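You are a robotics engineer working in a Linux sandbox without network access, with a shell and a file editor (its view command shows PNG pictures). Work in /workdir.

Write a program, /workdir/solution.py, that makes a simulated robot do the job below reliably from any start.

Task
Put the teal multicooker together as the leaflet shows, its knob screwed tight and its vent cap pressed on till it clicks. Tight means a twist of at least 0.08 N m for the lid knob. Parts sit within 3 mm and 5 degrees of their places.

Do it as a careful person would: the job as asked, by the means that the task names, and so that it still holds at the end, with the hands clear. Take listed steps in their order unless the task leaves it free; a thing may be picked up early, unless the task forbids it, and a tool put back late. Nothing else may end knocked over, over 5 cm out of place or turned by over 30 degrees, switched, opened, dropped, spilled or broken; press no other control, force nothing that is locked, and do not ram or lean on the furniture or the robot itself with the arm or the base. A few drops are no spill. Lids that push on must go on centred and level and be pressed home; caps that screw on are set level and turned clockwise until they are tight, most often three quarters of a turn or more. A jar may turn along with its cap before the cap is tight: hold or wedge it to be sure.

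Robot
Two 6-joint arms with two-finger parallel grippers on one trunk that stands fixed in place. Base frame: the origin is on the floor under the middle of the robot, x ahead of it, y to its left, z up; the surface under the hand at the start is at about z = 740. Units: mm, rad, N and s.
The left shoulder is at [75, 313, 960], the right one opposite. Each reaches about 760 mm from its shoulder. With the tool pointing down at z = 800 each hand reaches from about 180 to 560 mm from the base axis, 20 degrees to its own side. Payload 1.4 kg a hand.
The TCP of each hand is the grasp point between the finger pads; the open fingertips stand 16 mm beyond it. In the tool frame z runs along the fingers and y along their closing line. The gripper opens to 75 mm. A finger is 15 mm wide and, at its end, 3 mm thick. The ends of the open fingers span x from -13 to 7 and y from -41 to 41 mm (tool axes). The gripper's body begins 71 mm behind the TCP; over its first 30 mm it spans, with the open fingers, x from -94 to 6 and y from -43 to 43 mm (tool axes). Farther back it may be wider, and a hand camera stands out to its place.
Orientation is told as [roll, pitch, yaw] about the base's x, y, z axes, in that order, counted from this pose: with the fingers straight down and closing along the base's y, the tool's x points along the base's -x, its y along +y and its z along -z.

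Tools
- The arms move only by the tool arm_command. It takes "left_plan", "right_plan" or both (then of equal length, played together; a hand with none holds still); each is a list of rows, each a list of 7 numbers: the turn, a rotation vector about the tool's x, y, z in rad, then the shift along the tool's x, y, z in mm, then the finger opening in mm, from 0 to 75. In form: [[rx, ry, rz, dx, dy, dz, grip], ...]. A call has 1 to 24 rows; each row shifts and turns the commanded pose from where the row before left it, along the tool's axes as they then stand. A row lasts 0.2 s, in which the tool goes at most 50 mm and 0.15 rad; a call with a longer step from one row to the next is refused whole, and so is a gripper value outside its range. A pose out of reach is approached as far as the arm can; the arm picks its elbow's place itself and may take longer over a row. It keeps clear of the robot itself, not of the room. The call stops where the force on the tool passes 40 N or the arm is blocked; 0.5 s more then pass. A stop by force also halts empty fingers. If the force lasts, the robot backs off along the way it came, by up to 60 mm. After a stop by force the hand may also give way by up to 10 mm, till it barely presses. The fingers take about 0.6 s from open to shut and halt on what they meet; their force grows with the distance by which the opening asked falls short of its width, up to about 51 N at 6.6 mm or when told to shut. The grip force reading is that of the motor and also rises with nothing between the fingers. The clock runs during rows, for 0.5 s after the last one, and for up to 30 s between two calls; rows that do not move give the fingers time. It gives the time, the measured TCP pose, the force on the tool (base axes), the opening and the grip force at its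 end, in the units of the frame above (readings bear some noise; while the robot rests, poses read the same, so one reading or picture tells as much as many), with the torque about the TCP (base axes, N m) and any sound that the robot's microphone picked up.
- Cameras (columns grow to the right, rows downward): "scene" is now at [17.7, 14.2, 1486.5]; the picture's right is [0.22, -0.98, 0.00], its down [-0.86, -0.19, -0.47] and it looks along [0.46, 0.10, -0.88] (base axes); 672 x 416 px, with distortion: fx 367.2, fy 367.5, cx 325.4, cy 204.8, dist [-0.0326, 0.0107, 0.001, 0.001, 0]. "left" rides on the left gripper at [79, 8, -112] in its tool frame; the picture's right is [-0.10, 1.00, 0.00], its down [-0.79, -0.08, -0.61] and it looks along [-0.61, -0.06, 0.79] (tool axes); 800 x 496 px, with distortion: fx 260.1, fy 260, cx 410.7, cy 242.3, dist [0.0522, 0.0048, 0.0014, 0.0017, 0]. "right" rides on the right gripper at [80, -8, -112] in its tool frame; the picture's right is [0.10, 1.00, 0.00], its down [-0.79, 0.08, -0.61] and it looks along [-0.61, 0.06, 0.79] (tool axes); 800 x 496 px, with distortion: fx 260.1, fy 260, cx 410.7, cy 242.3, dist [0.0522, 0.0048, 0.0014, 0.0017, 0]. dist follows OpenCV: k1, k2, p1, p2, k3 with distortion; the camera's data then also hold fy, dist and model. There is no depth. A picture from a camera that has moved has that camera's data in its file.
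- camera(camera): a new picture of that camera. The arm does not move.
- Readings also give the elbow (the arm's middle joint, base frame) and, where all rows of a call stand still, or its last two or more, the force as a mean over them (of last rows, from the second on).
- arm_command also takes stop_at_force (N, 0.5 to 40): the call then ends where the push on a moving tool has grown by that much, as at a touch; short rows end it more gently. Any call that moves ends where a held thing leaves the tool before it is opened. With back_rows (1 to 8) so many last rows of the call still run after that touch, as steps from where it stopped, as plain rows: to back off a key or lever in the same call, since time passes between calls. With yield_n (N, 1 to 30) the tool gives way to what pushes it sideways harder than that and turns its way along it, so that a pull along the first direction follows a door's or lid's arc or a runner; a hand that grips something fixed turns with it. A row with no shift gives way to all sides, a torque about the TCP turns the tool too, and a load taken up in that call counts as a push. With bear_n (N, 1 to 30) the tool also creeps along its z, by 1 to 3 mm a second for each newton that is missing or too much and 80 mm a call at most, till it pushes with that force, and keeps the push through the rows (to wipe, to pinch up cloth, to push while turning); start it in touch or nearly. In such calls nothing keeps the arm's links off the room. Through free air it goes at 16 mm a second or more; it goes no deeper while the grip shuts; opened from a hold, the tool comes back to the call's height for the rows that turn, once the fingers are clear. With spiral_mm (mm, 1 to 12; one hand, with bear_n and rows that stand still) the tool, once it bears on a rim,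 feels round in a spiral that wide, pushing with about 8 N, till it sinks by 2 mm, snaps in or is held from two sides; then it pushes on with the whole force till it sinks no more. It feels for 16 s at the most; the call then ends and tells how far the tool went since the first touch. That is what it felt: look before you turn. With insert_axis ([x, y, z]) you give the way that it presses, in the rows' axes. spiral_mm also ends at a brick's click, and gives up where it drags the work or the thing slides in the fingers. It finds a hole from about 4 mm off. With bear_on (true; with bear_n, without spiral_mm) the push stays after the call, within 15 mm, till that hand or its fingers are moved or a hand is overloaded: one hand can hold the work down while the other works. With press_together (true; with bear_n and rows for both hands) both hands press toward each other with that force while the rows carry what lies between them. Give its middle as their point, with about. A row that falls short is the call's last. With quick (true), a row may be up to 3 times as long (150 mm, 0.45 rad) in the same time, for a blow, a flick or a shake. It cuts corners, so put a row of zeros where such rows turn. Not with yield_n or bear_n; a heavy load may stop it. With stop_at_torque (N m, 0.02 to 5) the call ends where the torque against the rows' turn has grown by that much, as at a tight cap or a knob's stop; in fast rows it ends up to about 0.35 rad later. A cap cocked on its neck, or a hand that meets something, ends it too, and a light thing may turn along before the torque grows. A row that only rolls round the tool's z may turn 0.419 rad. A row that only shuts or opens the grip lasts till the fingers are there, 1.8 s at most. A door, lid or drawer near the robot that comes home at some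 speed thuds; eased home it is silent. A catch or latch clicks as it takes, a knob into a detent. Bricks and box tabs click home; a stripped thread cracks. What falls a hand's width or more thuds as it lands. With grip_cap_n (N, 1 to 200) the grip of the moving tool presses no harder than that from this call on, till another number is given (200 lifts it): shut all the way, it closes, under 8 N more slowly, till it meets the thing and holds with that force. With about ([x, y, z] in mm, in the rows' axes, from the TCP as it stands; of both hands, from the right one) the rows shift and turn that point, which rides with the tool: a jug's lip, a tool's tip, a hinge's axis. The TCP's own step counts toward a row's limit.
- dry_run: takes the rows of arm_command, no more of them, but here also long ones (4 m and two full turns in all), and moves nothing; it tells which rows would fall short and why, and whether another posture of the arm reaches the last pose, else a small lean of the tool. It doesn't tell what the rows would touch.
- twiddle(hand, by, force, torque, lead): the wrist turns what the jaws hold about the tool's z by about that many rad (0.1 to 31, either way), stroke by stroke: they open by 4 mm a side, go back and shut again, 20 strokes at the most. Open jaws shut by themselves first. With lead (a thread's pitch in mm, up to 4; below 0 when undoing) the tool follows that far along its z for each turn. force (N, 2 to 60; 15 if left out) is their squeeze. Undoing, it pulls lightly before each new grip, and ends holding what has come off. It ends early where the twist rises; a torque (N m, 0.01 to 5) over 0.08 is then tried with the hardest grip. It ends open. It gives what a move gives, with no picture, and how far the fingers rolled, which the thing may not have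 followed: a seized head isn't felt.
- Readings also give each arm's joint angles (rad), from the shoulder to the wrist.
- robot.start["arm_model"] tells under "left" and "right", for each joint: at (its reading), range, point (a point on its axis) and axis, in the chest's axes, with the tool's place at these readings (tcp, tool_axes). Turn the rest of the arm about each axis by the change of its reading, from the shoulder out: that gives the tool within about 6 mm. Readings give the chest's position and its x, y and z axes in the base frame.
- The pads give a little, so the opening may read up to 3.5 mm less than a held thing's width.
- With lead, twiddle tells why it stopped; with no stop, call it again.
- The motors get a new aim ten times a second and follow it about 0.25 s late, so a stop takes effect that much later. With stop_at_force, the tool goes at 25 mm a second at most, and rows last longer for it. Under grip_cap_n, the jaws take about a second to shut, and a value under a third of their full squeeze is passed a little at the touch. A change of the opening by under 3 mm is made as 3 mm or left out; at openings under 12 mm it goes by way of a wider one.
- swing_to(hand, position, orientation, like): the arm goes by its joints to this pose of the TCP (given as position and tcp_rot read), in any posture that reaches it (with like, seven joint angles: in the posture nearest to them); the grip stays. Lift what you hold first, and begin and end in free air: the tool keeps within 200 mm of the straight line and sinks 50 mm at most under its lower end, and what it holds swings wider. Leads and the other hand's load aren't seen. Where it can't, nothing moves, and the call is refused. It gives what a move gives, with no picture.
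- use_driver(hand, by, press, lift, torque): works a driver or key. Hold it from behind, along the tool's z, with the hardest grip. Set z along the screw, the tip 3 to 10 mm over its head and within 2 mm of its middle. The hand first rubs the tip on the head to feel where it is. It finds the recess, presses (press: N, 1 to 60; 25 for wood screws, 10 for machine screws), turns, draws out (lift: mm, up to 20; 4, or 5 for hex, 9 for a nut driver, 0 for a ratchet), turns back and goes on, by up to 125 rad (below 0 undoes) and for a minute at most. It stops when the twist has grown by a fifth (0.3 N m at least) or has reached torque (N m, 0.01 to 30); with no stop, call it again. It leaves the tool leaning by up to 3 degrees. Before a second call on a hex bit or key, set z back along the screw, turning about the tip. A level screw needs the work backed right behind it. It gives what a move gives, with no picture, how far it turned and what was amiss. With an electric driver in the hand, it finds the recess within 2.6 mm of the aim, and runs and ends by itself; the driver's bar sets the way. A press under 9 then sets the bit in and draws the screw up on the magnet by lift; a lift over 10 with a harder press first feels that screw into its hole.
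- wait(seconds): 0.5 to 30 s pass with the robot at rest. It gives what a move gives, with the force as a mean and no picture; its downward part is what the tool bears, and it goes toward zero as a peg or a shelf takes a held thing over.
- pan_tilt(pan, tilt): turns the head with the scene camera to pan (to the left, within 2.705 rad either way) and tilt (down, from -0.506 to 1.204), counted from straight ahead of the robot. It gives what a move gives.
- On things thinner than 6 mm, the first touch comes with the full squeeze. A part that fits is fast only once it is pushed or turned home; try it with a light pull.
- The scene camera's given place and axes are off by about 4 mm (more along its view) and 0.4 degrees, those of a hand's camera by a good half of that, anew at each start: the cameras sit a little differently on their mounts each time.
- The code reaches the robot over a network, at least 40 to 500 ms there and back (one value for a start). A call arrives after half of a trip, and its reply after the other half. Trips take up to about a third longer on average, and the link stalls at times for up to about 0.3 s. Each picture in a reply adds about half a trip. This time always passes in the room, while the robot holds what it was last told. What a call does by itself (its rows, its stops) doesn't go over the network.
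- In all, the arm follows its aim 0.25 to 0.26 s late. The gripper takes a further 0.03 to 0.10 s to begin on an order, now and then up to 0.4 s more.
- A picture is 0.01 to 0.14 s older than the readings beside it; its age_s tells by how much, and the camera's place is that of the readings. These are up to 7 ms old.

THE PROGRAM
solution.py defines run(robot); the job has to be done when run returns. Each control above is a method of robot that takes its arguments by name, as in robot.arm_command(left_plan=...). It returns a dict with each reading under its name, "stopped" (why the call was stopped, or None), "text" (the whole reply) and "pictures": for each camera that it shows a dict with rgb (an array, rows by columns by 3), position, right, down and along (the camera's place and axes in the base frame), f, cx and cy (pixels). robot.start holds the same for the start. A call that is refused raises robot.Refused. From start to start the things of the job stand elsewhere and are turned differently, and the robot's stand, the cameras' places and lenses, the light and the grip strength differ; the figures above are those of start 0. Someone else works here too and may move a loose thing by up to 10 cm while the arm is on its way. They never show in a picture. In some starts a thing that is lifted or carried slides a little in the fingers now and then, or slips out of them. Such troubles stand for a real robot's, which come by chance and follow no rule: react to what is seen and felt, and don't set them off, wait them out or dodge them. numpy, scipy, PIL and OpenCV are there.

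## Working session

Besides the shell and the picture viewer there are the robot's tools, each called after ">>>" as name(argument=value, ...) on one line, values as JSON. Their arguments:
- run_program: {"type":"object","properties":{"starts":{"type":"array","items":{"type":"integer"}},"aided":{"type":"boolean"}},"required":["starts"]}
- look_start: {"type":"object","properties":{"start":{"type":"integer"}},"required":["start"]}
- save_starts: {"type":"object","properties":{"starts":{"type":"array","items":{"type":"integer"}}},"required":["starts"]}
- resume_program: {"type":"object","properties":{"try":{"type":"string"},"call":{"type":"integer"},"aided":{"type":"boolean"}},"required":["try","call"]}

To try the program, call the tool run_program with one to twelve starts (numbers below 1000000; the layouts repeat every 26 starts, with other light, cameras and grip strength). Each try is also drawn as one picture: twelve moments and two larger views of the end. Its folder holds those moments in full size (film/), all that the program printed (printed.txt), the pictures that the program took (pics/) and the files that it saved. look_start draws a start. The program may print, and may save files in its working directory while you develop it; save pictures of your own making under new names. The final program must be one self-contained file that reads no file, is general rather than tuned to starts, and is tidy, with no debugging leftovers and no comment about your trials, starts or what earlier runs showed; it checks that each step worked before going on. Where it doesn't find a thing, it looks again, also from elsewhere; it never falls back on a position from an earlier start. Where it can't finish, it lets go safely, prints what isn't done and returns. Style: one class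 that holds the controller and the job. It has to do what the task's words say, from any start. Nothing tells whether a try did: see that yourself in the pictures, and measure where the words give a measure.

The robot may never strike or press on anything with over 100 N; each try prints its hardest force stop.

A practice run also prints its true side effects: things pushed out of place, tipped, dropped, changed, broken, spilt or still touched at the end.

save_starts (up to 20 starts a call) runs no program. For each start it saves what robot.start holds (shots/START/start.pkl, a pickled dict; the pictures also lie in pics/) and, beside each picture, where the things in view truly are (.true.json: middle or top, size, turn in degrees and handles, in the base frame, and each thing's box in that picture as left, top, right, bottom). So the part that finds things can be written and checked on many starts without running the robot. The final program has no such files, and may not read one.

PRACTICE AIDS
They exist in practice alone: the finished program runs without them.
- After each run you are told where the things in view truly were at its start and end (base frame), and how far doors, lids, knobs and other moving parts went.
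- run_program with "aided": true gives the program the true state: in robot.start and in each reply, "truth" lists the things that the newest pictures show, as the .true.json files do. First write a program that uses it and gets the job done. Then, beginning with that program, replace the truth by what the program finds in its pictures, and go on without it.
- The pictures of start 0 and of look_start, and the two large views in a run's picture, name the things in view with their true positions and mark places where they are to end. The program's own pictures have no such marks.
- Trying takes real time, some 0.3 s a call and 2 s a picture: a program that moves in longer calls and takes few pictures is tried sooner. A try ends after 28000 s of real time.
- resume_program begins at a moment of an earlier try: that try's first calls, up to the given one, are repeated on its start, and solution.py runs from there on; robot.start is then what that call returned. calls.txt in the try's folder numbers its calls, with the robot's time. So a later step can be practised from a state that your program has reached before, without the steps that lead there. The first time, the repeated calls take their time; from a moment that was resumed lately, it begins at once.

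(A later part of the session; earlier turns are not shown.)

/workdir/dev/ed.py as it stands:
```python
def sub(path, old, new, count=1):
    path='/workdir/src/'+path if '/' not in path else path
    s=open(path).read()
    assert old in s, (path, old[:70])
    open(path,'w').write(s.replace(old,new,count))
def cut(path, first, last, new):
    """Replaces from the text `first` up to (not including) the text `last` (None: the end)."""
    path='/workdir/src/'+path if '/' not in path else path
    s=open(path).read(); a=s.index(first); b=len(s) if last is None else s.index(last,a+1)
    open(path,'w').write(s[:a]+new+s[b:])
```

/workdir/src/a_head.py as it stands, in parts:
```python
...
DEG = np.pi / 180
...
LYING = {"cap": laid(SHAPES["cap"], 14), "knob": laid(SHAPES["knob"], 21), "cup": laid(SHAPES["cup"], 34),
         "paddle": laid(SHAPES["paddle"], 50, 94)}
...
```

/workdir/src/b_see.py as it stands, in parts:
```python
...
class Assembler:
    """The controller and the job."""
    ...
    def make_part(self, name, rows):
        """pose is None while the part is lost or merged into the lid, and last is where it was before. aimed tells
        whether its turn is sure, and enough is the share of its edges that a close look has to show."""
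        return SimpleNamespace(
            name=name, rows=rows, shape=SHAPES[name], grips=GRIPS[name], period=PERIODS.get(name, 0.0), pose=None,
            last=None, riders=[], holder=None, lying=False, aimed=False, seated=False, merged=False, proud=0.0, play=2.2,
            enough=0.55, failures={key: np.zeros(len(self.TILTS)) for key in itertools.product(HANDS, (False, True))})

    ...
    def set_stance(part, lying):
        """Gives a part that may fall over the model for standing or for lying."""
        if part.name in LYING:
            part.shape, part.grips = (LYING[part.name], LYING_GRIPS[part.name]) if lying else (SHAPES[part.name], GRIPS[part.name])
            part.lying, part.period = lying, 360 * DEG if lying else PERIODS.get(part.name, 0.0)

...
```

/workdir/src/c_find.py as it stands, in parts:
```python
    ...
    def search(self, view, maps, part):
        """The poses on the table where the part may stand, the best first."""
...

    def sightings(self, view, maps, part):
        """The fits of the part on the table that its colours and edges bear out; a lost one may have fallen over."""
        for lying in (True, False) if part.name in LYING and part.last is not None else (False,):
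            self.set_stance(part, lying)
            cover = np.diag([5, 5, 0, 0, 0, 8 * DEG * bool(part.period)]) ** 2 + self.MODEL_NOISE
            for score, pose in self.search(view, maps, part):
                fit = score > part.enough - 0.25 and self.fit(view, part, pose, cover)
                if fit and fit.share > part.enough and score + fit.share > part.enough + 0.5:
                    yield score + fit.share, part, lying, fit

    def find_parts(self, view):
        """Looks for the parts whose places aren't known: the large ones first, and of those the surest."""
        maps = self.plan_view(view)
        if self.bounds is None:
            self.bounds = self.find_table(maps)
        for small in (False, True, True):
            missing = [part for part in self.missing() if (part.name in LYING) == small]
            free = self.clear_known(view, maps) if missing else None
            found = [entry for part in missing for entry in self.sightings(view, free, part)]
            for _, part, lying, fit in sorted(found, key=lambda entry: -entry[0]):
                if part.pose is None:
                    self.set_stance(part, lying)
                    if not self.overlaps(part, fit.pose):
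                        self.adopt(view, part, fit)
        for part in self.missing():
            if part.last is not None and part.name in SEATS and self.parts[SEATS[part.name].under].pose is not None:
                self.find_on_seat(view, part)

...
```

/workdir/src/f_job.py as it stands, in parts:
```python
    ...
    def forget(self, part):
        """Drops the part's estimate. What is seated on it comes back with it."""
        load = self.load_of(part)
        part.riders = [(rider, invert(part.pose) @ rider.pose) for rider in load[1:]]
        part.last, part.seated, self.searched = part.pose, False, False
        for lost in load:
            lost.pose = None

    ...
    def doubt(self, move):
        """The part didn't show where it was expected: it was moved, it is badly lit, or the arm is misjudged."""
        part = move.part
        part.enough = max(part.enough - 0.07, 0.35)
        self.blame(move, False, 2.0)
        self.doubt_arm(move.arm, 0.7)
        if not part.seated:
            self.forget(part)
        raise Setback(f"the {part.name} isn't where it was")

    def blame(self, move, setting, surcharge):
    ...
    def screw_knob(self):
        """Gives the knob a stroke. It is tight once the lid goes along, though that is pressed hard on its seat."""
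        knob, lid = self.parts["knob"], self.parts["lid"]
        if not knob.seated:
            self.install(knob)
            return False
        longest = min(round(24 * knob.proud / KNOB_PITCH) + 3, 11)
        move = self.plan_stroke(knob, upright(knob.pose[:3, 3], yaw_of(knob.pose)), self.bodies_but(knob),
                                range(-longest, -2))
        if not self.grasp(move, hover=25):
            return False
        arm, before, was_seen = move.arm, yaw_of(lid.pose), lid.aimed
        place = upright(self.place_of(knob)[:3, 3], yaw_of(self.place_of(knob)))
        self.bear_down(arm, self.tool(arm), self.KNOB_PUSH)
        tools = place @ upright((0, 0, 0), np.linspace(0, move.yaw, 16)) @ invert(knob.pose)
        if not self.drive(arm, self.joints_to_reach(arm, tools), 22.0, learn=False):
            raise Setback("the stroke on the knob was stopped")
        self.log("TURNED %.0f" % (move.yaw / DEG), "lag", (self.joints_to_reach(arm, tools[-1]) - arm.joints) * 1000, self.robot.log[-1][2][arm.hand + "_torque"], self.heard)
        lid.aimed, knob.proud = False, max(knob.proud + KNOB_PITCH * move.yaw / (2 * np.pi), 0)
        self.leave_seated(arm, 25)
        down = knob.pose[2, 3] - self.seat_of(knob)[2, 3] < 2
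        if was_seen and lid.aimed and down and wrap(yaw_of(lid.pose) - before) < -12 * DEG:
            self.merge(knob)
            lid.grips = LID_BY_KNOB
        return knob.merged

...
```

```bash
cd /workdir; cat dev/rec.py dev/dbg.py dev/p10.py dev/p13.py; cat dev/sum.sh dev/ts.sh dev/ed.py
```

```text
# ---- development hooks
import pickle, sys, traceback
np.set_printoptions(precision=1, suppress=True, linewidth=220)


class Recorder:
    def __init__(self, robot):
        self.robot, self.Refused = robot, robot.Refused
        self.start = robot.start
        self.log = [("start", {}, self.slim(robot.start))]

    def slim(self, reply):
        r = dict(reply)
        r["pictures"] = {k: {a: b for a, b in v.items() if a != "rgb"} for k, v in r.get("pictures", {}).items()}
        return r

    def __getattr__(self, name):
        def call(**kw):
            reply = getattr(self.robot, name)(**kw)
            self.log.append((name, kw, self.slim(reply)))
            return reply
        return call

    def save(self):
        pickle.dump(self.log, open("log.pkl", "wb"))


NAMES={'mini multicooker':'cooker','inner pot':'pot','steam rack':'rack','steamer basket':'basket','steel lid':'lid','drip cup':'cup','rice paddle':'paddle','vent cap':'cap','lid knob':'knob'}
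import time as _time
def instrument(A, rec, pics=True):
    out = open("trace.txt", "w")
    def log(*a): print("%3d" % (len(rec.log) - 1), *a, file=out, flush=True)
    import builtins
    globals()["print"] = lambda *a, **k: (builtins.print(*a, **k), log("RECOVER", *a) if a and str(a[0]).startswith("Setback") else None)
    A.log = log; A.T = {}; A.views = []
    def wrapm(name, after=None, before=None):
        f = getattr(A, name)
        def g(*a, **k):
            if before: before(*a, **k)
            r = f(*a, **k)
            if after: after(r, *a, **k)
            return r
        setattr(A, name, g)
    def rel(p):
        if p.name not in SEATS or A.parts[SEATS[p.name][0]].pose is None: return ""
        P = A.place_of(p); d = P[:3, 3] - A.seat_of(p)[:3, 3]
        if norm(d[:2]) > 30: return ""
        return "off %s tilt %.1f yaw %.1f" % (d, tilt_of(P) / DEG, wrap(yaw_of(P) - yaw_of(A.seat_of(p)), p.period) / DEG if p.period else 0)
    A.rel = rel
    def looked(v, cam, *w):
        T = {NAMES[t["name"]]: t for t in rec.log[-1][2].get("truth", []) if t["name"] in NAMES} if not isinstance(rec.log[-1][2].get("truth"), dict) else {}
        A.T.update(T); o = ""
        for p in {p.name: p for p in w}.values():
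            if p.pose is None: continue
            P = A.place_of(p); o += " | %s %s %s" % (p.name, P[:3, 3], rel(p))
            if p.holder: o += " inhand %s %s" % (p.pose[:3, 3], turn_of(p.pose[:3, :3] @ A.h0.T) / DEG)
            if p.name in T:
                t = T[p.name]; m = carry(P, [p.shape.middle])[0]
                o += " ERR %s ttilt %s" % (m - t["centre"], t.get("tilt")) + (" dyaw %.0f" % (wrap(yaw_of(P) - t["yaw"] * DEG, p.period) / DEG) if p.period else "")
        log("look", cam, " ".join("%s%.2f" % (n[:3], x) for n, x in v.shares.items() if x), o)
        if pics:
            im = np.clip(v.rgb[:, :, ::-1] * 0.85, 0, 255).astype(np.uint8)
            im = cv2.resize(im, None, fx=2, fy=2, interpolation=cv2.INTER_CUBIC)
            for p in A.known_parts():
                if p in w or v.shares.get(p.name):
                    e = A.edges_of(v, p, A.place_of(p))
                    if len(e.points):
                        for u, t in zip(A.pixels(v, carry(invert(A.eye_of(v)) @ A.place_of(p), e.points)), e.trust):
                            cv2.circle(im, tuple(((u + .5) * 2 - .5).round().astype(int)), 1, (255, 0, 255) if t > .9 else (0, 255, 0), -1)
            cv2.imwrite("o%03d.jpg" % (len(rec.log) - 1), im)
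    def dump(*a, **k):
        st = {k: v for k, v in vars(A).items() if k in ("bounds", "gains", "arms", "parts", "errors", "cover")}
        kept = {n: (p.grips, p.shape) for n, p in A.parts.items()}
        for p in A.parts.values(): p.grips = p.shape = None
        pickle.dump(st, open("s%03d.pkl" % len(rec.log), "wb"))
        for n, p in A.parts.items(): p.grips, p.shape = kept[n]
    wrapm("look", looked, dump)
    def handed(r, part, holder):
        if holder: A.h0 = part.pose[:3, :3].copy()
    wrapm("hand_over", handed)
    def slid(r, arm, tool, *a, **k):
        log("  slide", arm.hand[0], "miss", A.miss(arm, tool), "bias", (arm.bias * 1000).round().astype(int), "push", arm.push, rel(arm.held) if arm.held else "", "" if r else "STOPPED")
    wrapm("slide", slid)
    def called(r, control, **k):
        lines = [l for l in r["text"].split("\n") if not any(x in l for x in ("_position", "_tcp_rot", "_wrist_force", "_torque", "_finger_gap", "_grasp_force", "_joint angles", "_elbow", "chest", "head pan", "time:", "joints allow", "mean force", "stops so far"))]
        if any(lines) or r["stopped"]: log("  TEXT", r["stopped"], lines)
    wrapm("call", called)
    def taking(move):
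        part = move.part; log("TAKE", part.name, move.arm.hand, "cost %.1f" % move.cost, "heading", move.grasp[0] * 15, "kind", move.grasp[1] // len(A.TILTS), "tilt %.0f" % (A.TILTS[move.grasp[1] % len(A.TILTS)] / DEG), "spot", None if move.spot is None else move.spot[:2, 3], "yaw %.0f" % (move.yaw / DEG), "t %.0f" % _time.process_time())
    wrapm("grasp", None, lambda m, **k: taking(m))
    wrapm("set_down", None, lambda a, s: log("SETDOWN", a.held.name, s[:2, 3]))
    wrapm("centred", lambda r, p, *a: log("CENTRED", p.name, r, (p.pose - A.parts["cooker"].pose)[:2, 3], "true", trueoff(p.name), trueoff("pot")))
    def trueoff(n):
        if n not in A.T or "cooker" not in A.T: return None
        c = A.T["cooker"]; C = upright(c["centre"], c["yaw"] * DEG) @ frame((0, 2.5, 0))
        return np.array(A.T[n]["centre"][:2]) - C[:2, 3]
    wrapm("insert", None, lambda m: log("INSERT", m.part.name)); wrapm("stand_down", None, lambda m: log("STAND", m.part.name)); wrapm("release", None, lambda *a: log("LETGO"))
    wrapm("adopt", lambda r, v, p, f: log("FOUND", v.camera, p.name, p.pose[:3, 3], "%s yaw %.0f share %.2f" % ("LYING" if p.lying else "up", yaw_of(p.pose) / DEG, f.share), A.T.get(p.name, {}).get("centre")))
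    wrapm("find_on_seat", lambda r, v, p: log("ONSEAT", v.camera, p.name, None if p.pose is None else rel(p), p.seated))
    wrapm("find_table", lambda r, m: log("TABLE", vars(r)))
    wrapm("forget", None, lambda p: log("FORGET", p.name))
    wrapm("set_fingers", lambda r, arm, o: log("  fingers", o, arm.gap))
    wrapm("travel", lambda r, arm, q: log("  travel", arm.hand, q * 100, "bias", arm.bias * 1000))


def endcheck(A, rec):
    T = {NAMES[t["name"]]: t for t in rec.camera(camera="scene").get("truth", []) if t["name"] in NAMES}
    if "cooker" not in T: return
    T = {**A.T, **T}
    c = T["cooker"]; C = upright(c["centre"], c["yaw"] * DEG) @ frame((0, 2.5, 0))
    want = dict(pot=(0, 822), rack=(0, 808), basket=(0, 870), lid=(0, 909), cap=(VENT_X, 913), knob=(0, 935), cup=(-HOLDER_X, 801), paddle=(HOLDER_X, 842))
    o = "END"
    for n, (x, z) in want.items():
        if n in T:
            t = T[n]; d = carry(invert(C), [t["centre"]])[0]
            o += " %s[%.1f %+d%s%s]" % (n[:3], np.hypot(d[0] - x, d[1]), t["centre"][2] - z, " y%+d" % (wrap((t["yaw"] - c["yaw"]) * DEG, PERIODS[n]) / DEG) if n in PERIODS else "", " t%s" % t["tilt"] if t.get("tilt") else "")
    A.log(o)


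def run(robot):
    rec = Recorder(robot)
    A = Assembler(rec); instrument(A, rec)
    try:
        A.run()
        endcheck(A, rec)
    finally:
        rec.save()


def run(robot):
    rec = Recorder(robot)
    A = Assembler(rec); instrument(A, rec)
    try:
        for hand in HANDS:
            A.measure_fingers(A.make_view(hand, robot.start["pictures"][hand]))
        A.call("pan_tilt", pan=0.05, tilt=1.0)
        for name in LYING:
            p = A.parts[name]

            def topple():
                A.survey(p)
                taking = A.taking_costs(p) + np.resize(np.where(A.TILTS < 30 * DEG, 20, 0), len(A.grasps_of(p).grips))
                m = A.best_move(p, taking, np.zeros_like(taking), [0])
                if not A.take(m): return False
                arm = m.arm; t0 = A.tool(arm)
                pad = carry(t0, [PAD])[0]
                for ang in (75, 65, 55, 45, 35):
                    T = t0 @ frame(PAD) @ frame(axes=turn((0, ang * DEG, 0))) @ frame(-PAD)
                    b = A.hand_balls(50)
                    low = min(carry(T @ p.pose, p.shape.corners)[:, 2].min(), (carry(T, b[:, :3])[:, 2] - b[:, 3]).min())
                    T = shifted(T, (TABLE_Z + 4 - low) * UP)
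                    if np.isfinite(A.strain(arm, A.joints_to_reach(arm, T))): break
                A.slide(arm, shifted(T, 15 * UP)); A.slide(arm, T)
                A.release(arm); A.forget(p); A.back_off(arm, 70)
                A.log("TOPPLED", name, ang)
                return True

            def right():
                A.survey(p)
                t = A.T.get(name, {}); A.log("TRUE", name, t.get("centre"), t.get("tilt"), t.get("yaw"), "believed lying" if p.lying else "believed up")
                if not p.lying and not p.holder: return True
                m = A.plan(p)
                if A.take(m):
                    m = A.plan(m.part, direct=m.part is p)
                    A.stand_up(m) if m.spot is None else A.stand_down(m)
                return False
            if A.complete(topple): print(name, A.complete(right), A.T[name].get("tilt"))
        A.complete(A.empty_hands)
    finally:
        rec.save()
#!/bin/bash
# sum.sh run-number: setbacks and end check of each start
for d in /workdir/runs/$1_start*; do echo "== $(basename $d) $(wc -l < $d/calls.txt) calls, $(grep -c STAND $d/trace.txt) stands"; grep -hE "RECOVER|END|TEXT" $d/trace.txt | grep -v "heard: snap" | sed -E 's/ +/ /g' | cut -c1-${2:-170} | head -${3:-12}; tail -1 $d/printed.txt | grep -v together | cut -c1-100; done
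#!/bin/bash
# ts.sh folder from to width: trace without the shares of other parts
/workdir/dev/tr.sh $1 $2 $3 999 | python3 -c "
import sys,re
for l in sys.stdin:
    l=l.rstrip()
    if ' look ' in l:
        w=[x[:3] for x in re.findall(r'\| (\w+)',l)]
        l=re.sub(r'\b([a-z]{3})(\d\.\d\d) ?',lambda m:m.group(0) if m.group(1) in w else '',l)
        l=re.sub(r'\| (\w+) \[[^]]*\]',r'|\1',l).replace('look ','')
    l=l.replace(' yaw 0.0','').replace('slide ','').replace('ttilt','tt').replace('tilt','t').replace('inhand','ih')
    print(l[:${4:-200}])"
def sub(path, old, new, count=1):
    path='/workdir/src/'+path if '/' not in path else path
    s=open(path).read()
    assert old in s, (path, old[:70])
    open(path,'w').write(s.replace(old,new,count))
def cut(path, first, last, new):
    """Replaces from the text `first` up to (not including) the text `last` (None: the end)."""
    path='/workdir/src/'+path if '/' not in path else path
    s=open(path).read(); a=s.index(first); b=len(s) if last is None else s.index(last,a+1)
    open(path,'w').write(s[:a]+new+s[b:])
```

```bash
cd /workdir; grep -nE "TOPPLED|TRUE|FOUND|Setback|FORGET" runs/025_start9/printed.txt | cut -c1-220 | head -80; ls runs/025_start9 | head -20; ls runs/025_start9 | wc -l
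```

```text
1:Setback: a pose is out of reach.
2:Setback: the cap isn't where it was.
5:Setback: a pose is out of reach.
6:Setback: the cup can't be found.
7:Setback: the cup can't be found.
8:Setback: the cup can't be found.
9:Setback: the cup can't be found.
10:Setback: the cup can't be found.
11:Setback: the cup can't be found.
13:Setback: the paddle can't be found.
14:Setback: the paddle isn't where it was.
15:Setback: the paddle isn't where it was.
16:Setback: the paddle isn't where it was.
17:Setback: the paddle isn't where it was.
18:Setback: the paddle isn't where it was.
19:Setback: the paddle isn't where it was.
calls.txt
film
film.png
log.pkl
o004.jpg
o006.jpg
o008.jpg
o011.jpg
o014.jpg
o017.jpg
o020.jpg
o027.jpg
o029.jpg
o031.jpg
o033.jpg
o035.jpg
o037.jpg
o039.jpg
o047.jpg
o049.jpg
160
```

```bash
cd /workdir; grep -E "TOPPLED|TRUE|FOUND|RECOVER|FORGET|TAKE|SETDOWN|STAND" runs/025_start9/trace.txt | cut -c1-190 | head -90
```

```text
  4 FOUND scene rack [ 495.1 -324.   740. ] up yaw 0 share 0.98 [486.0, -323.0, 765.0]
  4 FOUND scene lid [ 479.2 -164.6  740. ] up yaw -0 share 0.82 [472.0, -165.0, 763.0]
  4 FOUND scene basket [335.1 522.4 740. ] up yaw -0 share 0.89 [334.0, 524.0, 763.0]
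  4 FOUND scene pot [447.1 367.2 740. ] up yaw 0 share 0.73 [442.0, 365.0, 782.0]
  4 FOUND scene cooker [432.3 109.6 740. ] up yaw -99 share 0.88 [426.0, 110.0, 792.0]
  4 FOUND scene knob [ 300.5 -275.3  740. ] up yaw 0 share 1.00 [295.0, -275.0, 755.0]
  4 FOUND scene paddle [449.8 471.3 740. ] up yaw 104 share 0.96 [448.0, 470.0, 807.0]
  4 FOUND scene cup [562.8 447.4 740. ] up yaw 41 share 0.99 [559.0, 445.0, 766.0]
  4 FOUND scene cap [ 604.5 -233.8  740. ] up yaw 0 share 0.84 [598.0, -235.0, 749.0]
  4 TAKE cap right cost 10.0 heading 0 kind 0 tilt 32 spot None yaw 0 t 3
 17 RECOVER Setback: a pose is out of reach.
 24 FORGET cap
 25 TOPPLED cap 75
 27 FOUND scene cap [ 332.6 -304.6  740. ] LYING yaw 42 share 0.97 [324.0, -305.0, 749.0]
 27 TRUE cap [324.0, -305.0, 749.0] 0 141.0 believed lying
 27 TAKE knob right cost 31.8 heading 330 kind 0 tilt 8 spot [ 330. -105.] yaw 60 t 10
 37 STAND knob
 39 SETDOWN knob [ 330. -105.]
 49 TRUE cap [324.0, -305.0, 749.0] 0 141.0 believed lying
 49 TAKE cap right cost 35.8 heading 0 kind 0 tilt 0 spot [ 330. -245.] yaw 120 t 17
 54 TRUE cap [324.0, -305.0, 749.0] 0 141.0 believed lying
 54 TAKE cap right cost 19.6 heading 0 kind 0 tilt -40 spot None yaw 0 t 22
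 57 FORGET cap
 57 RECOVER Setback: the cap isn't where it was.
 61 FOUND scene cap [ 331.8 -303.5  740. ] LYING yaw 42 share 0.97 [324.0, -305.0, 749.0]
 61 TRUE cap [324.0, -305.0, 749.0] 0 141.0 believed lying
 61 TAKE cap right cost 37.3 heading 0 kind 0 tilt 0 spot [ 330. -245.] yaw 120 t 26
 71 STAND cap
 73 SETDOWN cap [ 330. -245.]
 85 TRUE cap [328.0, -246.0, 749.0] 0 -140.0 believed lying
 85 TAKE cap right cost 18.3 heading 180 kind 0 tilt 51 spot None yaw 0 t 36
 97 STAND cap
100 SETDOWN cap [ 295. -245.]
110 TRUE cap [293.0, -241.0, 750.0] 90 -150.0 believed up
111 TAKE knob right cost 8.4 heading 315 kind 0 tilt 32 spot None yaw 0 t 44
126 FORGET knob
127 TOPPLED knob 55
129 FOUND scene knob [ 326.7 -114.8  740. ] up yaw -0 share 0.85 [325.0, -114.0, 755.0]
129 TRUE knob [325.0, -114.0, 755.0] 70 117.0 believed up
130 TAKE cup left cost 10.4 heading 270 kind 0 tilt 32 spot None yaw 0 t 48
143 RECOVER Setback: a pose is out of reach.
150 FORGET cup
151 TOPPLED cup 75
153 RECOVER Setback: the cup can't be found.
154 RECOVER Setback: the cup can't be found.
155 RECOVER Setback: the cup can't be found.
156 RECOVER Setback: the cup can't be found.
157 RECOVER Setback: the cup can't be found.
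158 RECOVER Setback: the cup can't be found.
159 FOUND scene cup [494.4 520.7 740. ] up yaw 46 share 0.61 [350.0, 267.0, 755.0]
159 TRUE cup [350.0, 267.0, 755.0] 90 -115.0 believed up
160 TAKE paddle left cost 10.8 heading 270 kind 0 tilt 32 spot None yaw 0 t 64
176 FORGET paddle
177 TOPPLED paddle 35
179 FORGET cup
179 FOUND scene cup [436.4  -0.7 740. ] LYING yaw -15 share 0.68 [350.0, 267.0, 755.0]
179 RECOVER Setback: the paddle can't be found.
180 FOUND scene paddle [495.9 485.8 740. ] LYING yaw -161 share 0.52 [474.0, 477.0, 759.0]
180 TRUE paddle [474.0, 477.0, 759.0] 85 105.0 believed lying
180 TAKE paddle left cost 51.4 heading 180 kind 0 tilt 8 spot [330. 245.] yaw 225 t 78
182 FORGET paddle
182 RECOVER Setback: the paddle isn't where it was.
185 FOUND scene paddle [492.4 484.9 740. ] LYING yaw -162 share 0.53 [474.0, 477.0, 759.0]
185 TRUE paddle [474.0, 477.0, 759.0] 85 105.0 believed lying
185 TAKE paddle left cost 54.9 heading 180 kind 0 tilt 8 spot [330. 245.] yaw 225 t 86
187 FORGET paddle
187 RECOVER Setback: the paddle isn't where it was.
190 FOUND scene paddle [492.5 484.9 740. ] LYING yaw -162 share 0.52 [474.0, 477.0, 759.0]
190 TRUE paddle [474.0, 477.0, 759.0] 85 105.0 believed lying
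190 TAKE paddle left cost 60.7 heading 180 kind 0 tilt 8 spot [330. 245.] yaw 225 t 94
192 FORGET paddle
192 RECOVER Setback: the paddle isn't where it was.
195 FOUND scene paddle [493.  485.4 740. ] LYING yaw -162 share 0.52 [474.0, 477.0, 759.0]
195 TRUE paddle [474.0, 477.0, 759.0] 85 105.0 believed lying
195 TAKE paddle left cost 63.6 heading 180 kind 0 tilt 8 spot [330. 245.] yaw 225 t 103
197 FORGET paddle
197 RECOVER Setback: the paddle isn't where it was.
200 FOUND scene paddle [495.8 486.1 740. ] LYING yaw -161 share 0.53 [474.0, 477.0, 759.0]
200 TRUE paddle [474.0, 477.0, 759.0] 85 105.0 believed lying
200 TAKE paddle left cost 66.7 heading 180 kind 0 tilt 8 spot [330. 245.] yaw 225 t 112
202 FORGET paddle
202 RECOVER Setback: the paddle isn't where it was.
205 FOUND scene paddle [496.  485.9 740. ] LYING yaw -161 share 0.55 [474.0, 477.0, 759.0]
205 TRUE paddle [474.0, 477.0, 759.0] 85 105.0 believed lying
205 TAKE paddle left cost 71.3 heading 180 kind 0 tilt 8 spot [330. 245.] yaw 225 t 121
207 FORGET paddle
207 RECOVER Setback: the paddle isn't where it was.
```

View /workdir/runs/025_start9/film.png

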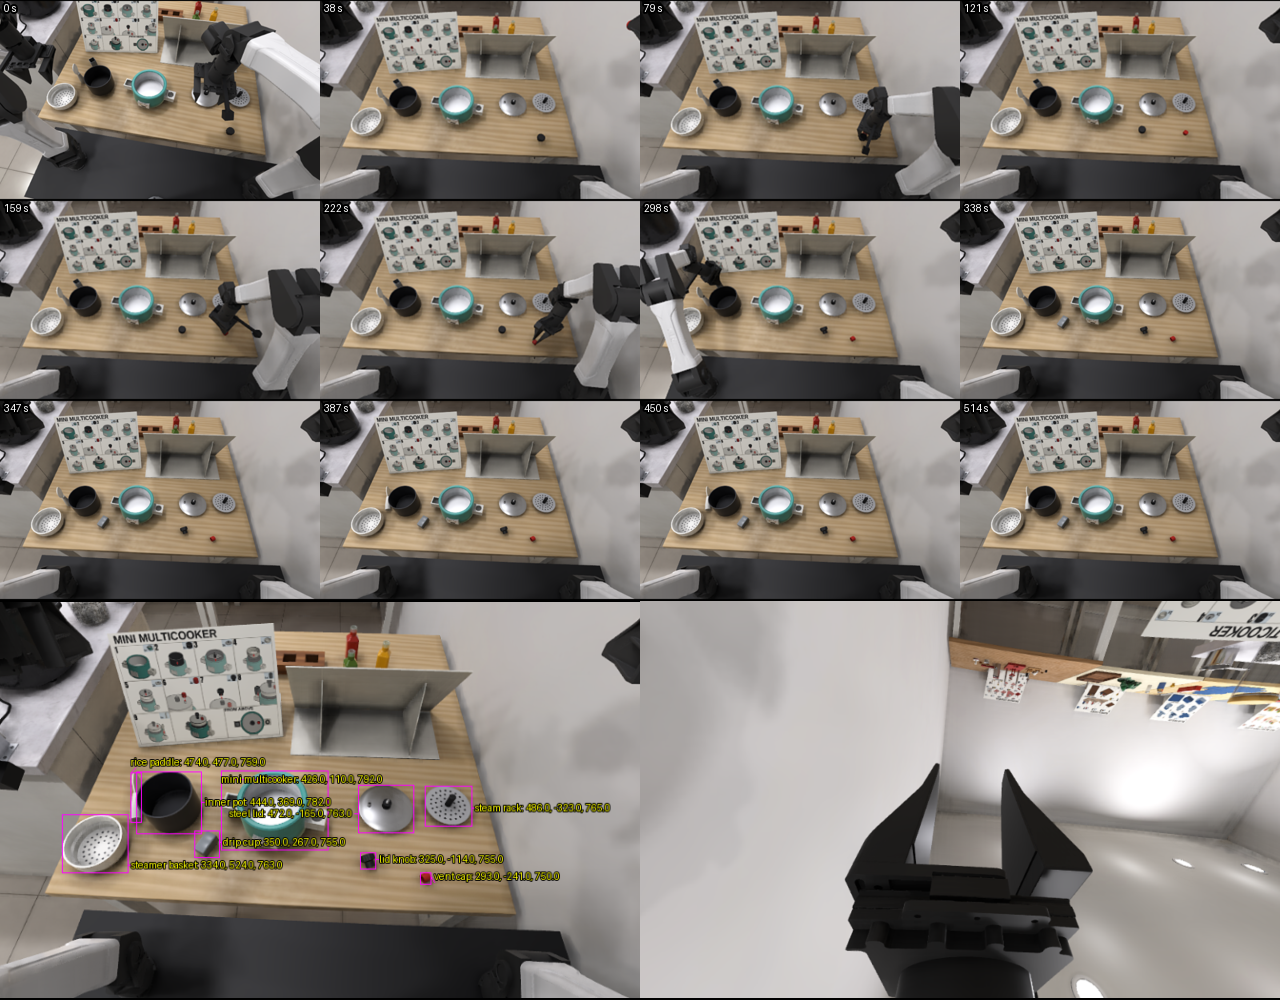

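```bash
cd /workdir; grep -H "slipped\|missed" runs/0[12]*/printed.txt | cut -c1-120; cat dev/events.py | head -40
```

```text
runs/020_start6/printed.txt:Setback: the paddle slipped out of the fingers.
runs/021_start6/printed.txt:Setback: the pot slipped out of the fingers.
runs/021_start6/printed.txt:Setback: the rack slipped out of the fingers.
runs/024_start13/printed.txt:Setback: the lid slipped out of the fingers.
runs/024_start14/printed.txt:Setback: the pot slipped out of the fingers.
"""events.py folders: true jumps of things that no hand held, and slides in the hand"""
exec(open('/workdir/dev/load.py').read())
import re
for f in sys.argv[1:]:
    log=pickle.load(open(f+'/log.pkl','rb')); last={}; out=[]; shut={h:False for h in HANDS}; rel={}
    for i,(n,kw,r) in enumerate(log):
        was=dict(shut)
        for h in HANDS:
            if h+'_plan' in kw: shut[h]=kw[h+'_plan'][0][6]==0
        if r.get('stopped'): out.append('%d:STOP'%i)
        if 'left_position' in r: tcp={h:frame(r[h+'_position'],Rotation.from_euler('xyz',r[h+'_tcp_rot']).as_matrix()@FINGERS_DOWN) for h in HANDS}
        for t in r.get('truth',[]):
            if t['name'] not in NAMES: continue
            m=NAMES[t['name']]; c=np.array(t['centre']); near=[h for h in HANDS if norm(tcp[h][:3,3]-c)<(130 if m in('cooker','pot','basket') else 75)]
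            if m in last and norm(c-last[m][0])>5 and not any((shut[h] or was[h]) and h in near+last[m][1] for h in HANDS): out.append('%d-%d:%s%s'%(last[m][2],i,m,(c-last[m][0]).astype(int)))
            last[m]=(c,near,i)
    first=None
    for l in open(f+'/trace.txt'):
        if 'fingers 0 ' in l: first=None
        k=re.search(r'\| (\w+) [^|]*inhand \[([^]]*)\] \[([^]]*)\]',l)
        if k:
            x=np.array((k[2]+' '+k[3]).split(),float)
            if first is not None and (norm(x[:3]-first[:3])>2 or norm(x[3:]-first[3:])>2): out.append('%s:%s%s'%(l.split()[0],k[1],(x-first).round().astype(int)))
            first=x
    print(os.path.basename(f),' '.join(out)[:420])
```

```bash
cd /workdir; ls runs | sed 's/_start.*//' | uniq -c
```

```text
      1 003
      1 004
      1 005
      1 006
      4 007
      1 008
      1 009
      1 018
      1 019
      8 020
      2 021
      2 022
      2 023
     12 024
      1 025
```

```bash
cd /workdir; python3 dev/events.py runs/020_* runs/021_* runs/022_* runs/023_* runs/024_* 2>&1 | cut -c1-300; grep -nE "RECOVER|TAKE paddle|FOUND.*paddle" runs/020_start6/trace.txt | cut -c1-200 | tail -12
```

```text
020_start1 
020_start10 
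020_start2 
020_start4 
020_start6 433:STOP
020_start7 109:basket[ 4 -1 13  1 -1  0]
020_start8 
020_start9 
021_start10 
021_start6 14:STOP 100:STOP
022_start6 
022_start7 18:rack[2 0 0 0 3 0] 67:rack[ 5  0 17  0  0  0] 91:rack[1 0 0 0 2 0] 115:rack[0 0 0 0 2 0] 188:rack[1 0 3 0 2 0] 213:rack[1 0 0 0 2 0] 240:rack[1 0 0 0 2 0] 264:rack[1 0 0 0 2 0] 291:rack[0 0 0 0 2 0] 316:rack[1 0 0 0 2 0] 341:rack[3 0 4 0 2 0]
023_start11 
023_start12 71-72:rack[18 56  0] 73-74:rack[10 29  0]
024_start13 153:STOP 202:STOP 240:STOP 55:rack[0 0 0 1 1 2]
024_start14 19:STOP 80:rack[0 0 0 3 0 4] 471:paddle[-3  0  2  0 -2  0] 475:paddle[-2  0  7  0 -2  0]
024_start15 410:cup[-1  0  2  0 -1  0] 418:cup[-2 -1  1  1 -1 -1]
024_start16 173-174:cap[ -8 -28   0] 174-175:cap[ -6 -23   0] 175-176:cap[-12 -45   0]
024_start17 174-175:lid[44 39  0] 175-176:lid[14 12  0]
024_start18 516:paddle[-3  0  0  0 -2  0]
024_start19 33-34:pot[ 20 -15   0] 34-35:pot[ 29 -20   0] 35-36:pot[ 6 -5  0] 53:pot[2 0 0 1 1 0] 89:rack[ 0  0  0 -1  0 -2]
024_start20 440:cup[-4  0  2  0 -2  0]
024_start21 4-5:cooker[5 4 1] 5-6:cooker[43 33 -1] 6-7:cooker[29 21  0]
024_start22 229-230:knob[-52  -4   0] 230-231:knob[-16  -1   0] 231-232:knob[-24  -1   0]
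024_start23 
024_start24 
10:  4 FOUND scene paddle [615.6 107.7 740. ] tilt 0 share 0.81 [613.0, 99.0, 807.0]
425:422 TAKE paddle left cost 31.6 heading 180 kind 1 tilt 32 spot None yaw 180 t 96
437:433 RECOVER the paddle slipped out of the fingers
463:471 RECOVER the paddle can't be found
489:509 RECOVER the paddle can't be found
515:547 RECOVER the paddle can't be found
541:585 RECOVER the paddle can't be found
567:623 RECOVER the paddle can't be found
```

```bash
cd /workdir; sed -n 425,440p runs/020_start6/trace.txt | cut -c1-220; python3 - <<'E'
import pickle
log=pickle.load(open('/workdir/runs/020_start6/log.pkl','rb'))
last=None
for i,(n,kw,r) in enumerate(log):
    for t in r.get('truth',[]):
        if 'paddle' in t['name']:
            k=(t['centre'],t.get('tilt'),t.get('yaw'))
            if k!=last: print(i,k)
            last=k
E
```

```text
422 TAKE paddle left cost 31.6 heading 180 kind 1 tilt 32 spot None yaw 180 t 96
423   travel left [ 32.  100.7  60.2  98.3 188.6 -58.3] bias [-9.  -1.3 -9.9  7.9  6.7 -6.3]
424 look left coo0.62 lid0.81 bas0.92 pad0.73  | paddle [610.  101.2 740. ]  ERR [-3.   2.2  0.1] ttilt 0 dyaw 0
425   slide l miss [3.  2.7 2.3] bias [ -4 -13  14  -7   3  -5] push -0.0  
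426   slide l miss [ 0.2  1.1 -3.7] bias [ -2 -13   7  -1  -1  -5] push -0.0  
427   slide l miss [0.3 0.3 0.6] bias [ -1 -13   7  -1  -4  -4] push -0.0  
428 look left coo0.66 bas0.84 pad0.66  | paddle [610.4 100.8 740. ]  ERR [-2.6  1.8  0.1] ttilt 0 dyaw 2
429   slide l miss [-0.4 -0.1 -0.7] bias [ -1 -12   3   2  -5  -5] push -0.0  
430 look left coo0.65 pad0.63  | paddle [610.1 101.  740. ]  ERR [-2.9  2.   0.1] ttilt 0 dyaw 2
431   fingers 0 44.3
432 look left coo0.66 pad0.72  | paddle [609.8 101.2 740.5]  inhand [56.2 -0.1 99. ] [-0.1  0.3 -0.1] ERR [-2.9  2.  -0.3] ttilt 0 dyaw 2
433   TEXT stopped in row 2 (left hand): the held thing left the tool; the commanded pose is now the measured one ['stopped in row 2 (left hand): the held thing left the tool; the commanded pose is now the measured one']
433 RECOVER the paddle slipped out of the fingers
436 look scene coo0.69 lid0.87 bas0.95 
437   travel left [  2.6  49.7  97.8 123.8 156.   -1.4] bias [ 2.3  8.9 -9.1  5.9 -1.1  0.9]
438 look left coo0.99 lid0.87 
0 ([613.0, 99.0, 807.0], 0, 126.0)
431 ([613.0, 99.0, 808.0], 0, 126.0)
433 ([627.0, 7.0, 750.0], 94, -175.0)
434 ([626.0, 7.0, 750.0], 94, 134.0)
```

```bash
cd /workdir; cp -r src /tmp/src_0 ; python3 - <<'E'
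exec(open('/workdir/dev/ed.py').read())
sub('b_see.py','last=None, riders=[], holder=None, lying=False, aimed=False, seated=False, merged=False, proud=0.0, play=2.2,\n            enough=0.55,',
 'last=None, riders=[], holder=None, dropped=False, lying=False, aimed=False, seated=False, merged=False,\n            proud=0.0, play=2.2, enough=0.55,\n           ')
cut('c_find.py','    def sightings','    def find_parts','''    def sightings(self, view, maps, part):
        """The fits of the part on the table that its colours and edges bear out; a dropped one may have fallen over."""
        found = []
        for lying in (False, True)[:1 + (part.dropped and part.name in LYING)]:
            self.set_stance(part, lying)
            cover = np.diag([5, 5, 0, 0, 0, 8 * DEG * bool(part.period)]) ** 2 + self.MODEL_NOISE
            for score, pose in [] if found else self.search(view, maps, part):
                fit = score > part.enough - 0.25 and self.fit(view, part, pose, cover)
                if fit and fit.share > part.enough and score + fit.share > part.enough + 0.5:
                    found.append((score + fit.share, part, lying, fit))
        return found

''')
sub('e_move.py','''        else:
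            self.forget(part)
        raise''','''        else:
            part.dropped = True
            self.forget(part)
        raise''')
s=open('/workdir/src/f_job.py').read()
s=''.join(l for l in s.splitlines(True) if 'self.log(' not in l)
open('/workdir/src/f_job.py','w').write(s)
open('/workdir/src/z_run.py','w').write('''

def run(robot):
    Assembler(robot).run()
''')
E
sed -n 14,22p src/b_see.py; ./mk.sh dev/rec.py dev/dbg.py dev/p10.py
```

```text
        self.heard = ""
        self.searched = False
        self.arms = {hand: self.make_arm(hand, robot.start) for hand in HANDS}
        self.parts = {name: self.make_part(name, 54 + 6 * i + np.arange(6)) for i, name in enumerate(SHAPES)}
        self.start_filter()

    def make_part(self, name, rows):
        """pose is None while the part is lost or merged into the lid, and last is where it was before. aimed tells
        whether its turn is sure, and enough is the share of its edges that a close look has to show."""
2041 solution.py
```

>>> run_program(starts=[13,16], aided=true)

```text
start 13: the program ran to its end; ended at 179 s after 97 calls; force stops 0; side effects: rc rack is still touched; picture: runs/026_start13/film.png
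truly, at the start (base frame, mm): mini multicooker middle [446.0, 135.0, 792.0], turned 22.0 degrees; inner pot middle [319.0, 357.0, 782.0], turned 98.0 degrees; steam rack middle [547.0, -131.0, 765.0], turned -97.0 degrees; steamer basket middle [554.0, 383.0, 763.0], turned -86.0 degrees; steel lid middle [375.0, -187.0, 763.0], turned -155.0 degrees; drip cup middle [272.0, 496.0, 766.0], turned 152.0 degrees; rice paddle middle [432.0, 450.0, 807.0], turned -84.0 degrees; vent cap middle [503.0, -291.0, 749.0], turned 79.0 degrees; lid knob middle [411.0, -43.0, 755.0], turned -107.0 degrees; rice cooker plug middle [524.0, 770.0, 963.0], turned 90.0 degrees
truly, at the end (base frame, mm): mini multicooker middle [445.0, 83.0, 792.0], turned 23.0 degrees; inner pot middle [445.0, 86.0, 822.0], turned 98.0 degrees; steam rack middle [311.0, 115.0, 774.0], turned -83.0 degrees; steamer basket middle [554.0, 383.0, 763.0], turned -86.0 degrees; steel lid middle [375.0, -187.0, 763.0], turned -155.0 degrees; drip cup middle [272.0, 496.0, 766.0], turned 152.0 degrees; rice paddle middle [432.0, 450.0, 807.0], turned -84.0 degrees; vent cap middle [503.0, -291.0, 749.0], turned 79.0 degrees; lid knob middle [411.0, -43.0, 755.0], turned -107.0 degrees
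Setback: the left arm was stopped on its way.
Setback: the pot isn't where it was.
Setback: the cooker can't be found.
Setback: the cooker can't be found.
Setback: the cooker can't be found.
Setback: the cooker can't be found.
Setback: the cooker can't be found.
Setback: the cooker can't be found.
Setback: the right arm was stopped on its way.
Setback: the right hand is held up.
Setback: the right hand is held up.
Setback: the right hand is held up.
Setback: the right hand is held up.
Setback: the right hand is held up.
Setback: the right hand is held up.
Not done: putting the rack in its place, putting the basket in its place, putting the lid in its place, putting the cap in its place, pressing the cap on, putting the knob in its place, screwing the knob tight, setting the lid straight, putting the cup in its place, putting the paddle in its place, checking the whole.

start 16: the program ran to its end; ended at 628 s after 523 calls; force stops 0; side effects: none; picture: runs/026_start16/film.png
truly, at the start (base frame, mm): mini multicooker middle [410.0, 86.0, 792.0], turned 2.0 degrees; inner pot middle [303.0, 286.0, 782.0], turned 104.0 degrees; steam rack middle [547.0, -178.0, 765.0], turned -80.0 degrees; steamer basket middle [497.0, 325.0, 763.0], turned -24.0 degrees; steel lid middle [379.0, -166.0, 763.0], turned -13.0 degrees; drip cup middle [519.0, 461.0, 766.0], turned -102.0 degrees; rice paddle middle [589.0, 477.0, 807.0], turned -148.0 degrees; vent cap middle [511.0, -77.0, 749.0], turned -77.0 degrees; lid knob middle [407.0, -288.0, 755.0], turned -119.0 degrees; rice cooker plug middle [524.0, 720.0, 963.0], turned 90.0 degrees
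truly, at the end (base frame, mm): mini multicooker middle [501.0, 382.0, 792.0], turned 32.0 degrees; inner pot middle [363.0, 126.0, 782.0], turned 75.0 degrees; steam rack middle [547.0, -178.0, 765.0], turned -80.0 degrees; steamer basket middle [448.0, 527.0, 763.0], turned -17.0 degrees; steel lid middle [379.0, -166.0, 763.0], turned -13.0 degrees; drip cup middle [526.0, 559.0, 766.0], turned -142.0 degrees; rice paddle middle [594.0, 482.0, 807.0], turned -143.0 degrees; vent cap middle [511.0, -77.0, 749.0], turned -77.0 degrees; lid knob middle [407.0, -288.0, 755.0], turned -119.0 degrees
Setback: the left arm was stopped on its way.
Setback: the left arm was stopped on its way.
Setback: the left arm was stopped on its way.
Setback: the left hand is held up.
Setback: the left hand is held up.
Setback: the cooker can't be found.
Setback: the left hand is held up.
Not done: putting the pot in its place, putting the rack in its place, putting the basket in its place, putting the lid in its place, putting the cap in its place, pressing the cap on, putting the knob in its place, screwing the knob tight, setting the lid straight, putting the cup in its place, putting the paddle in its place, checking the whole.
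```

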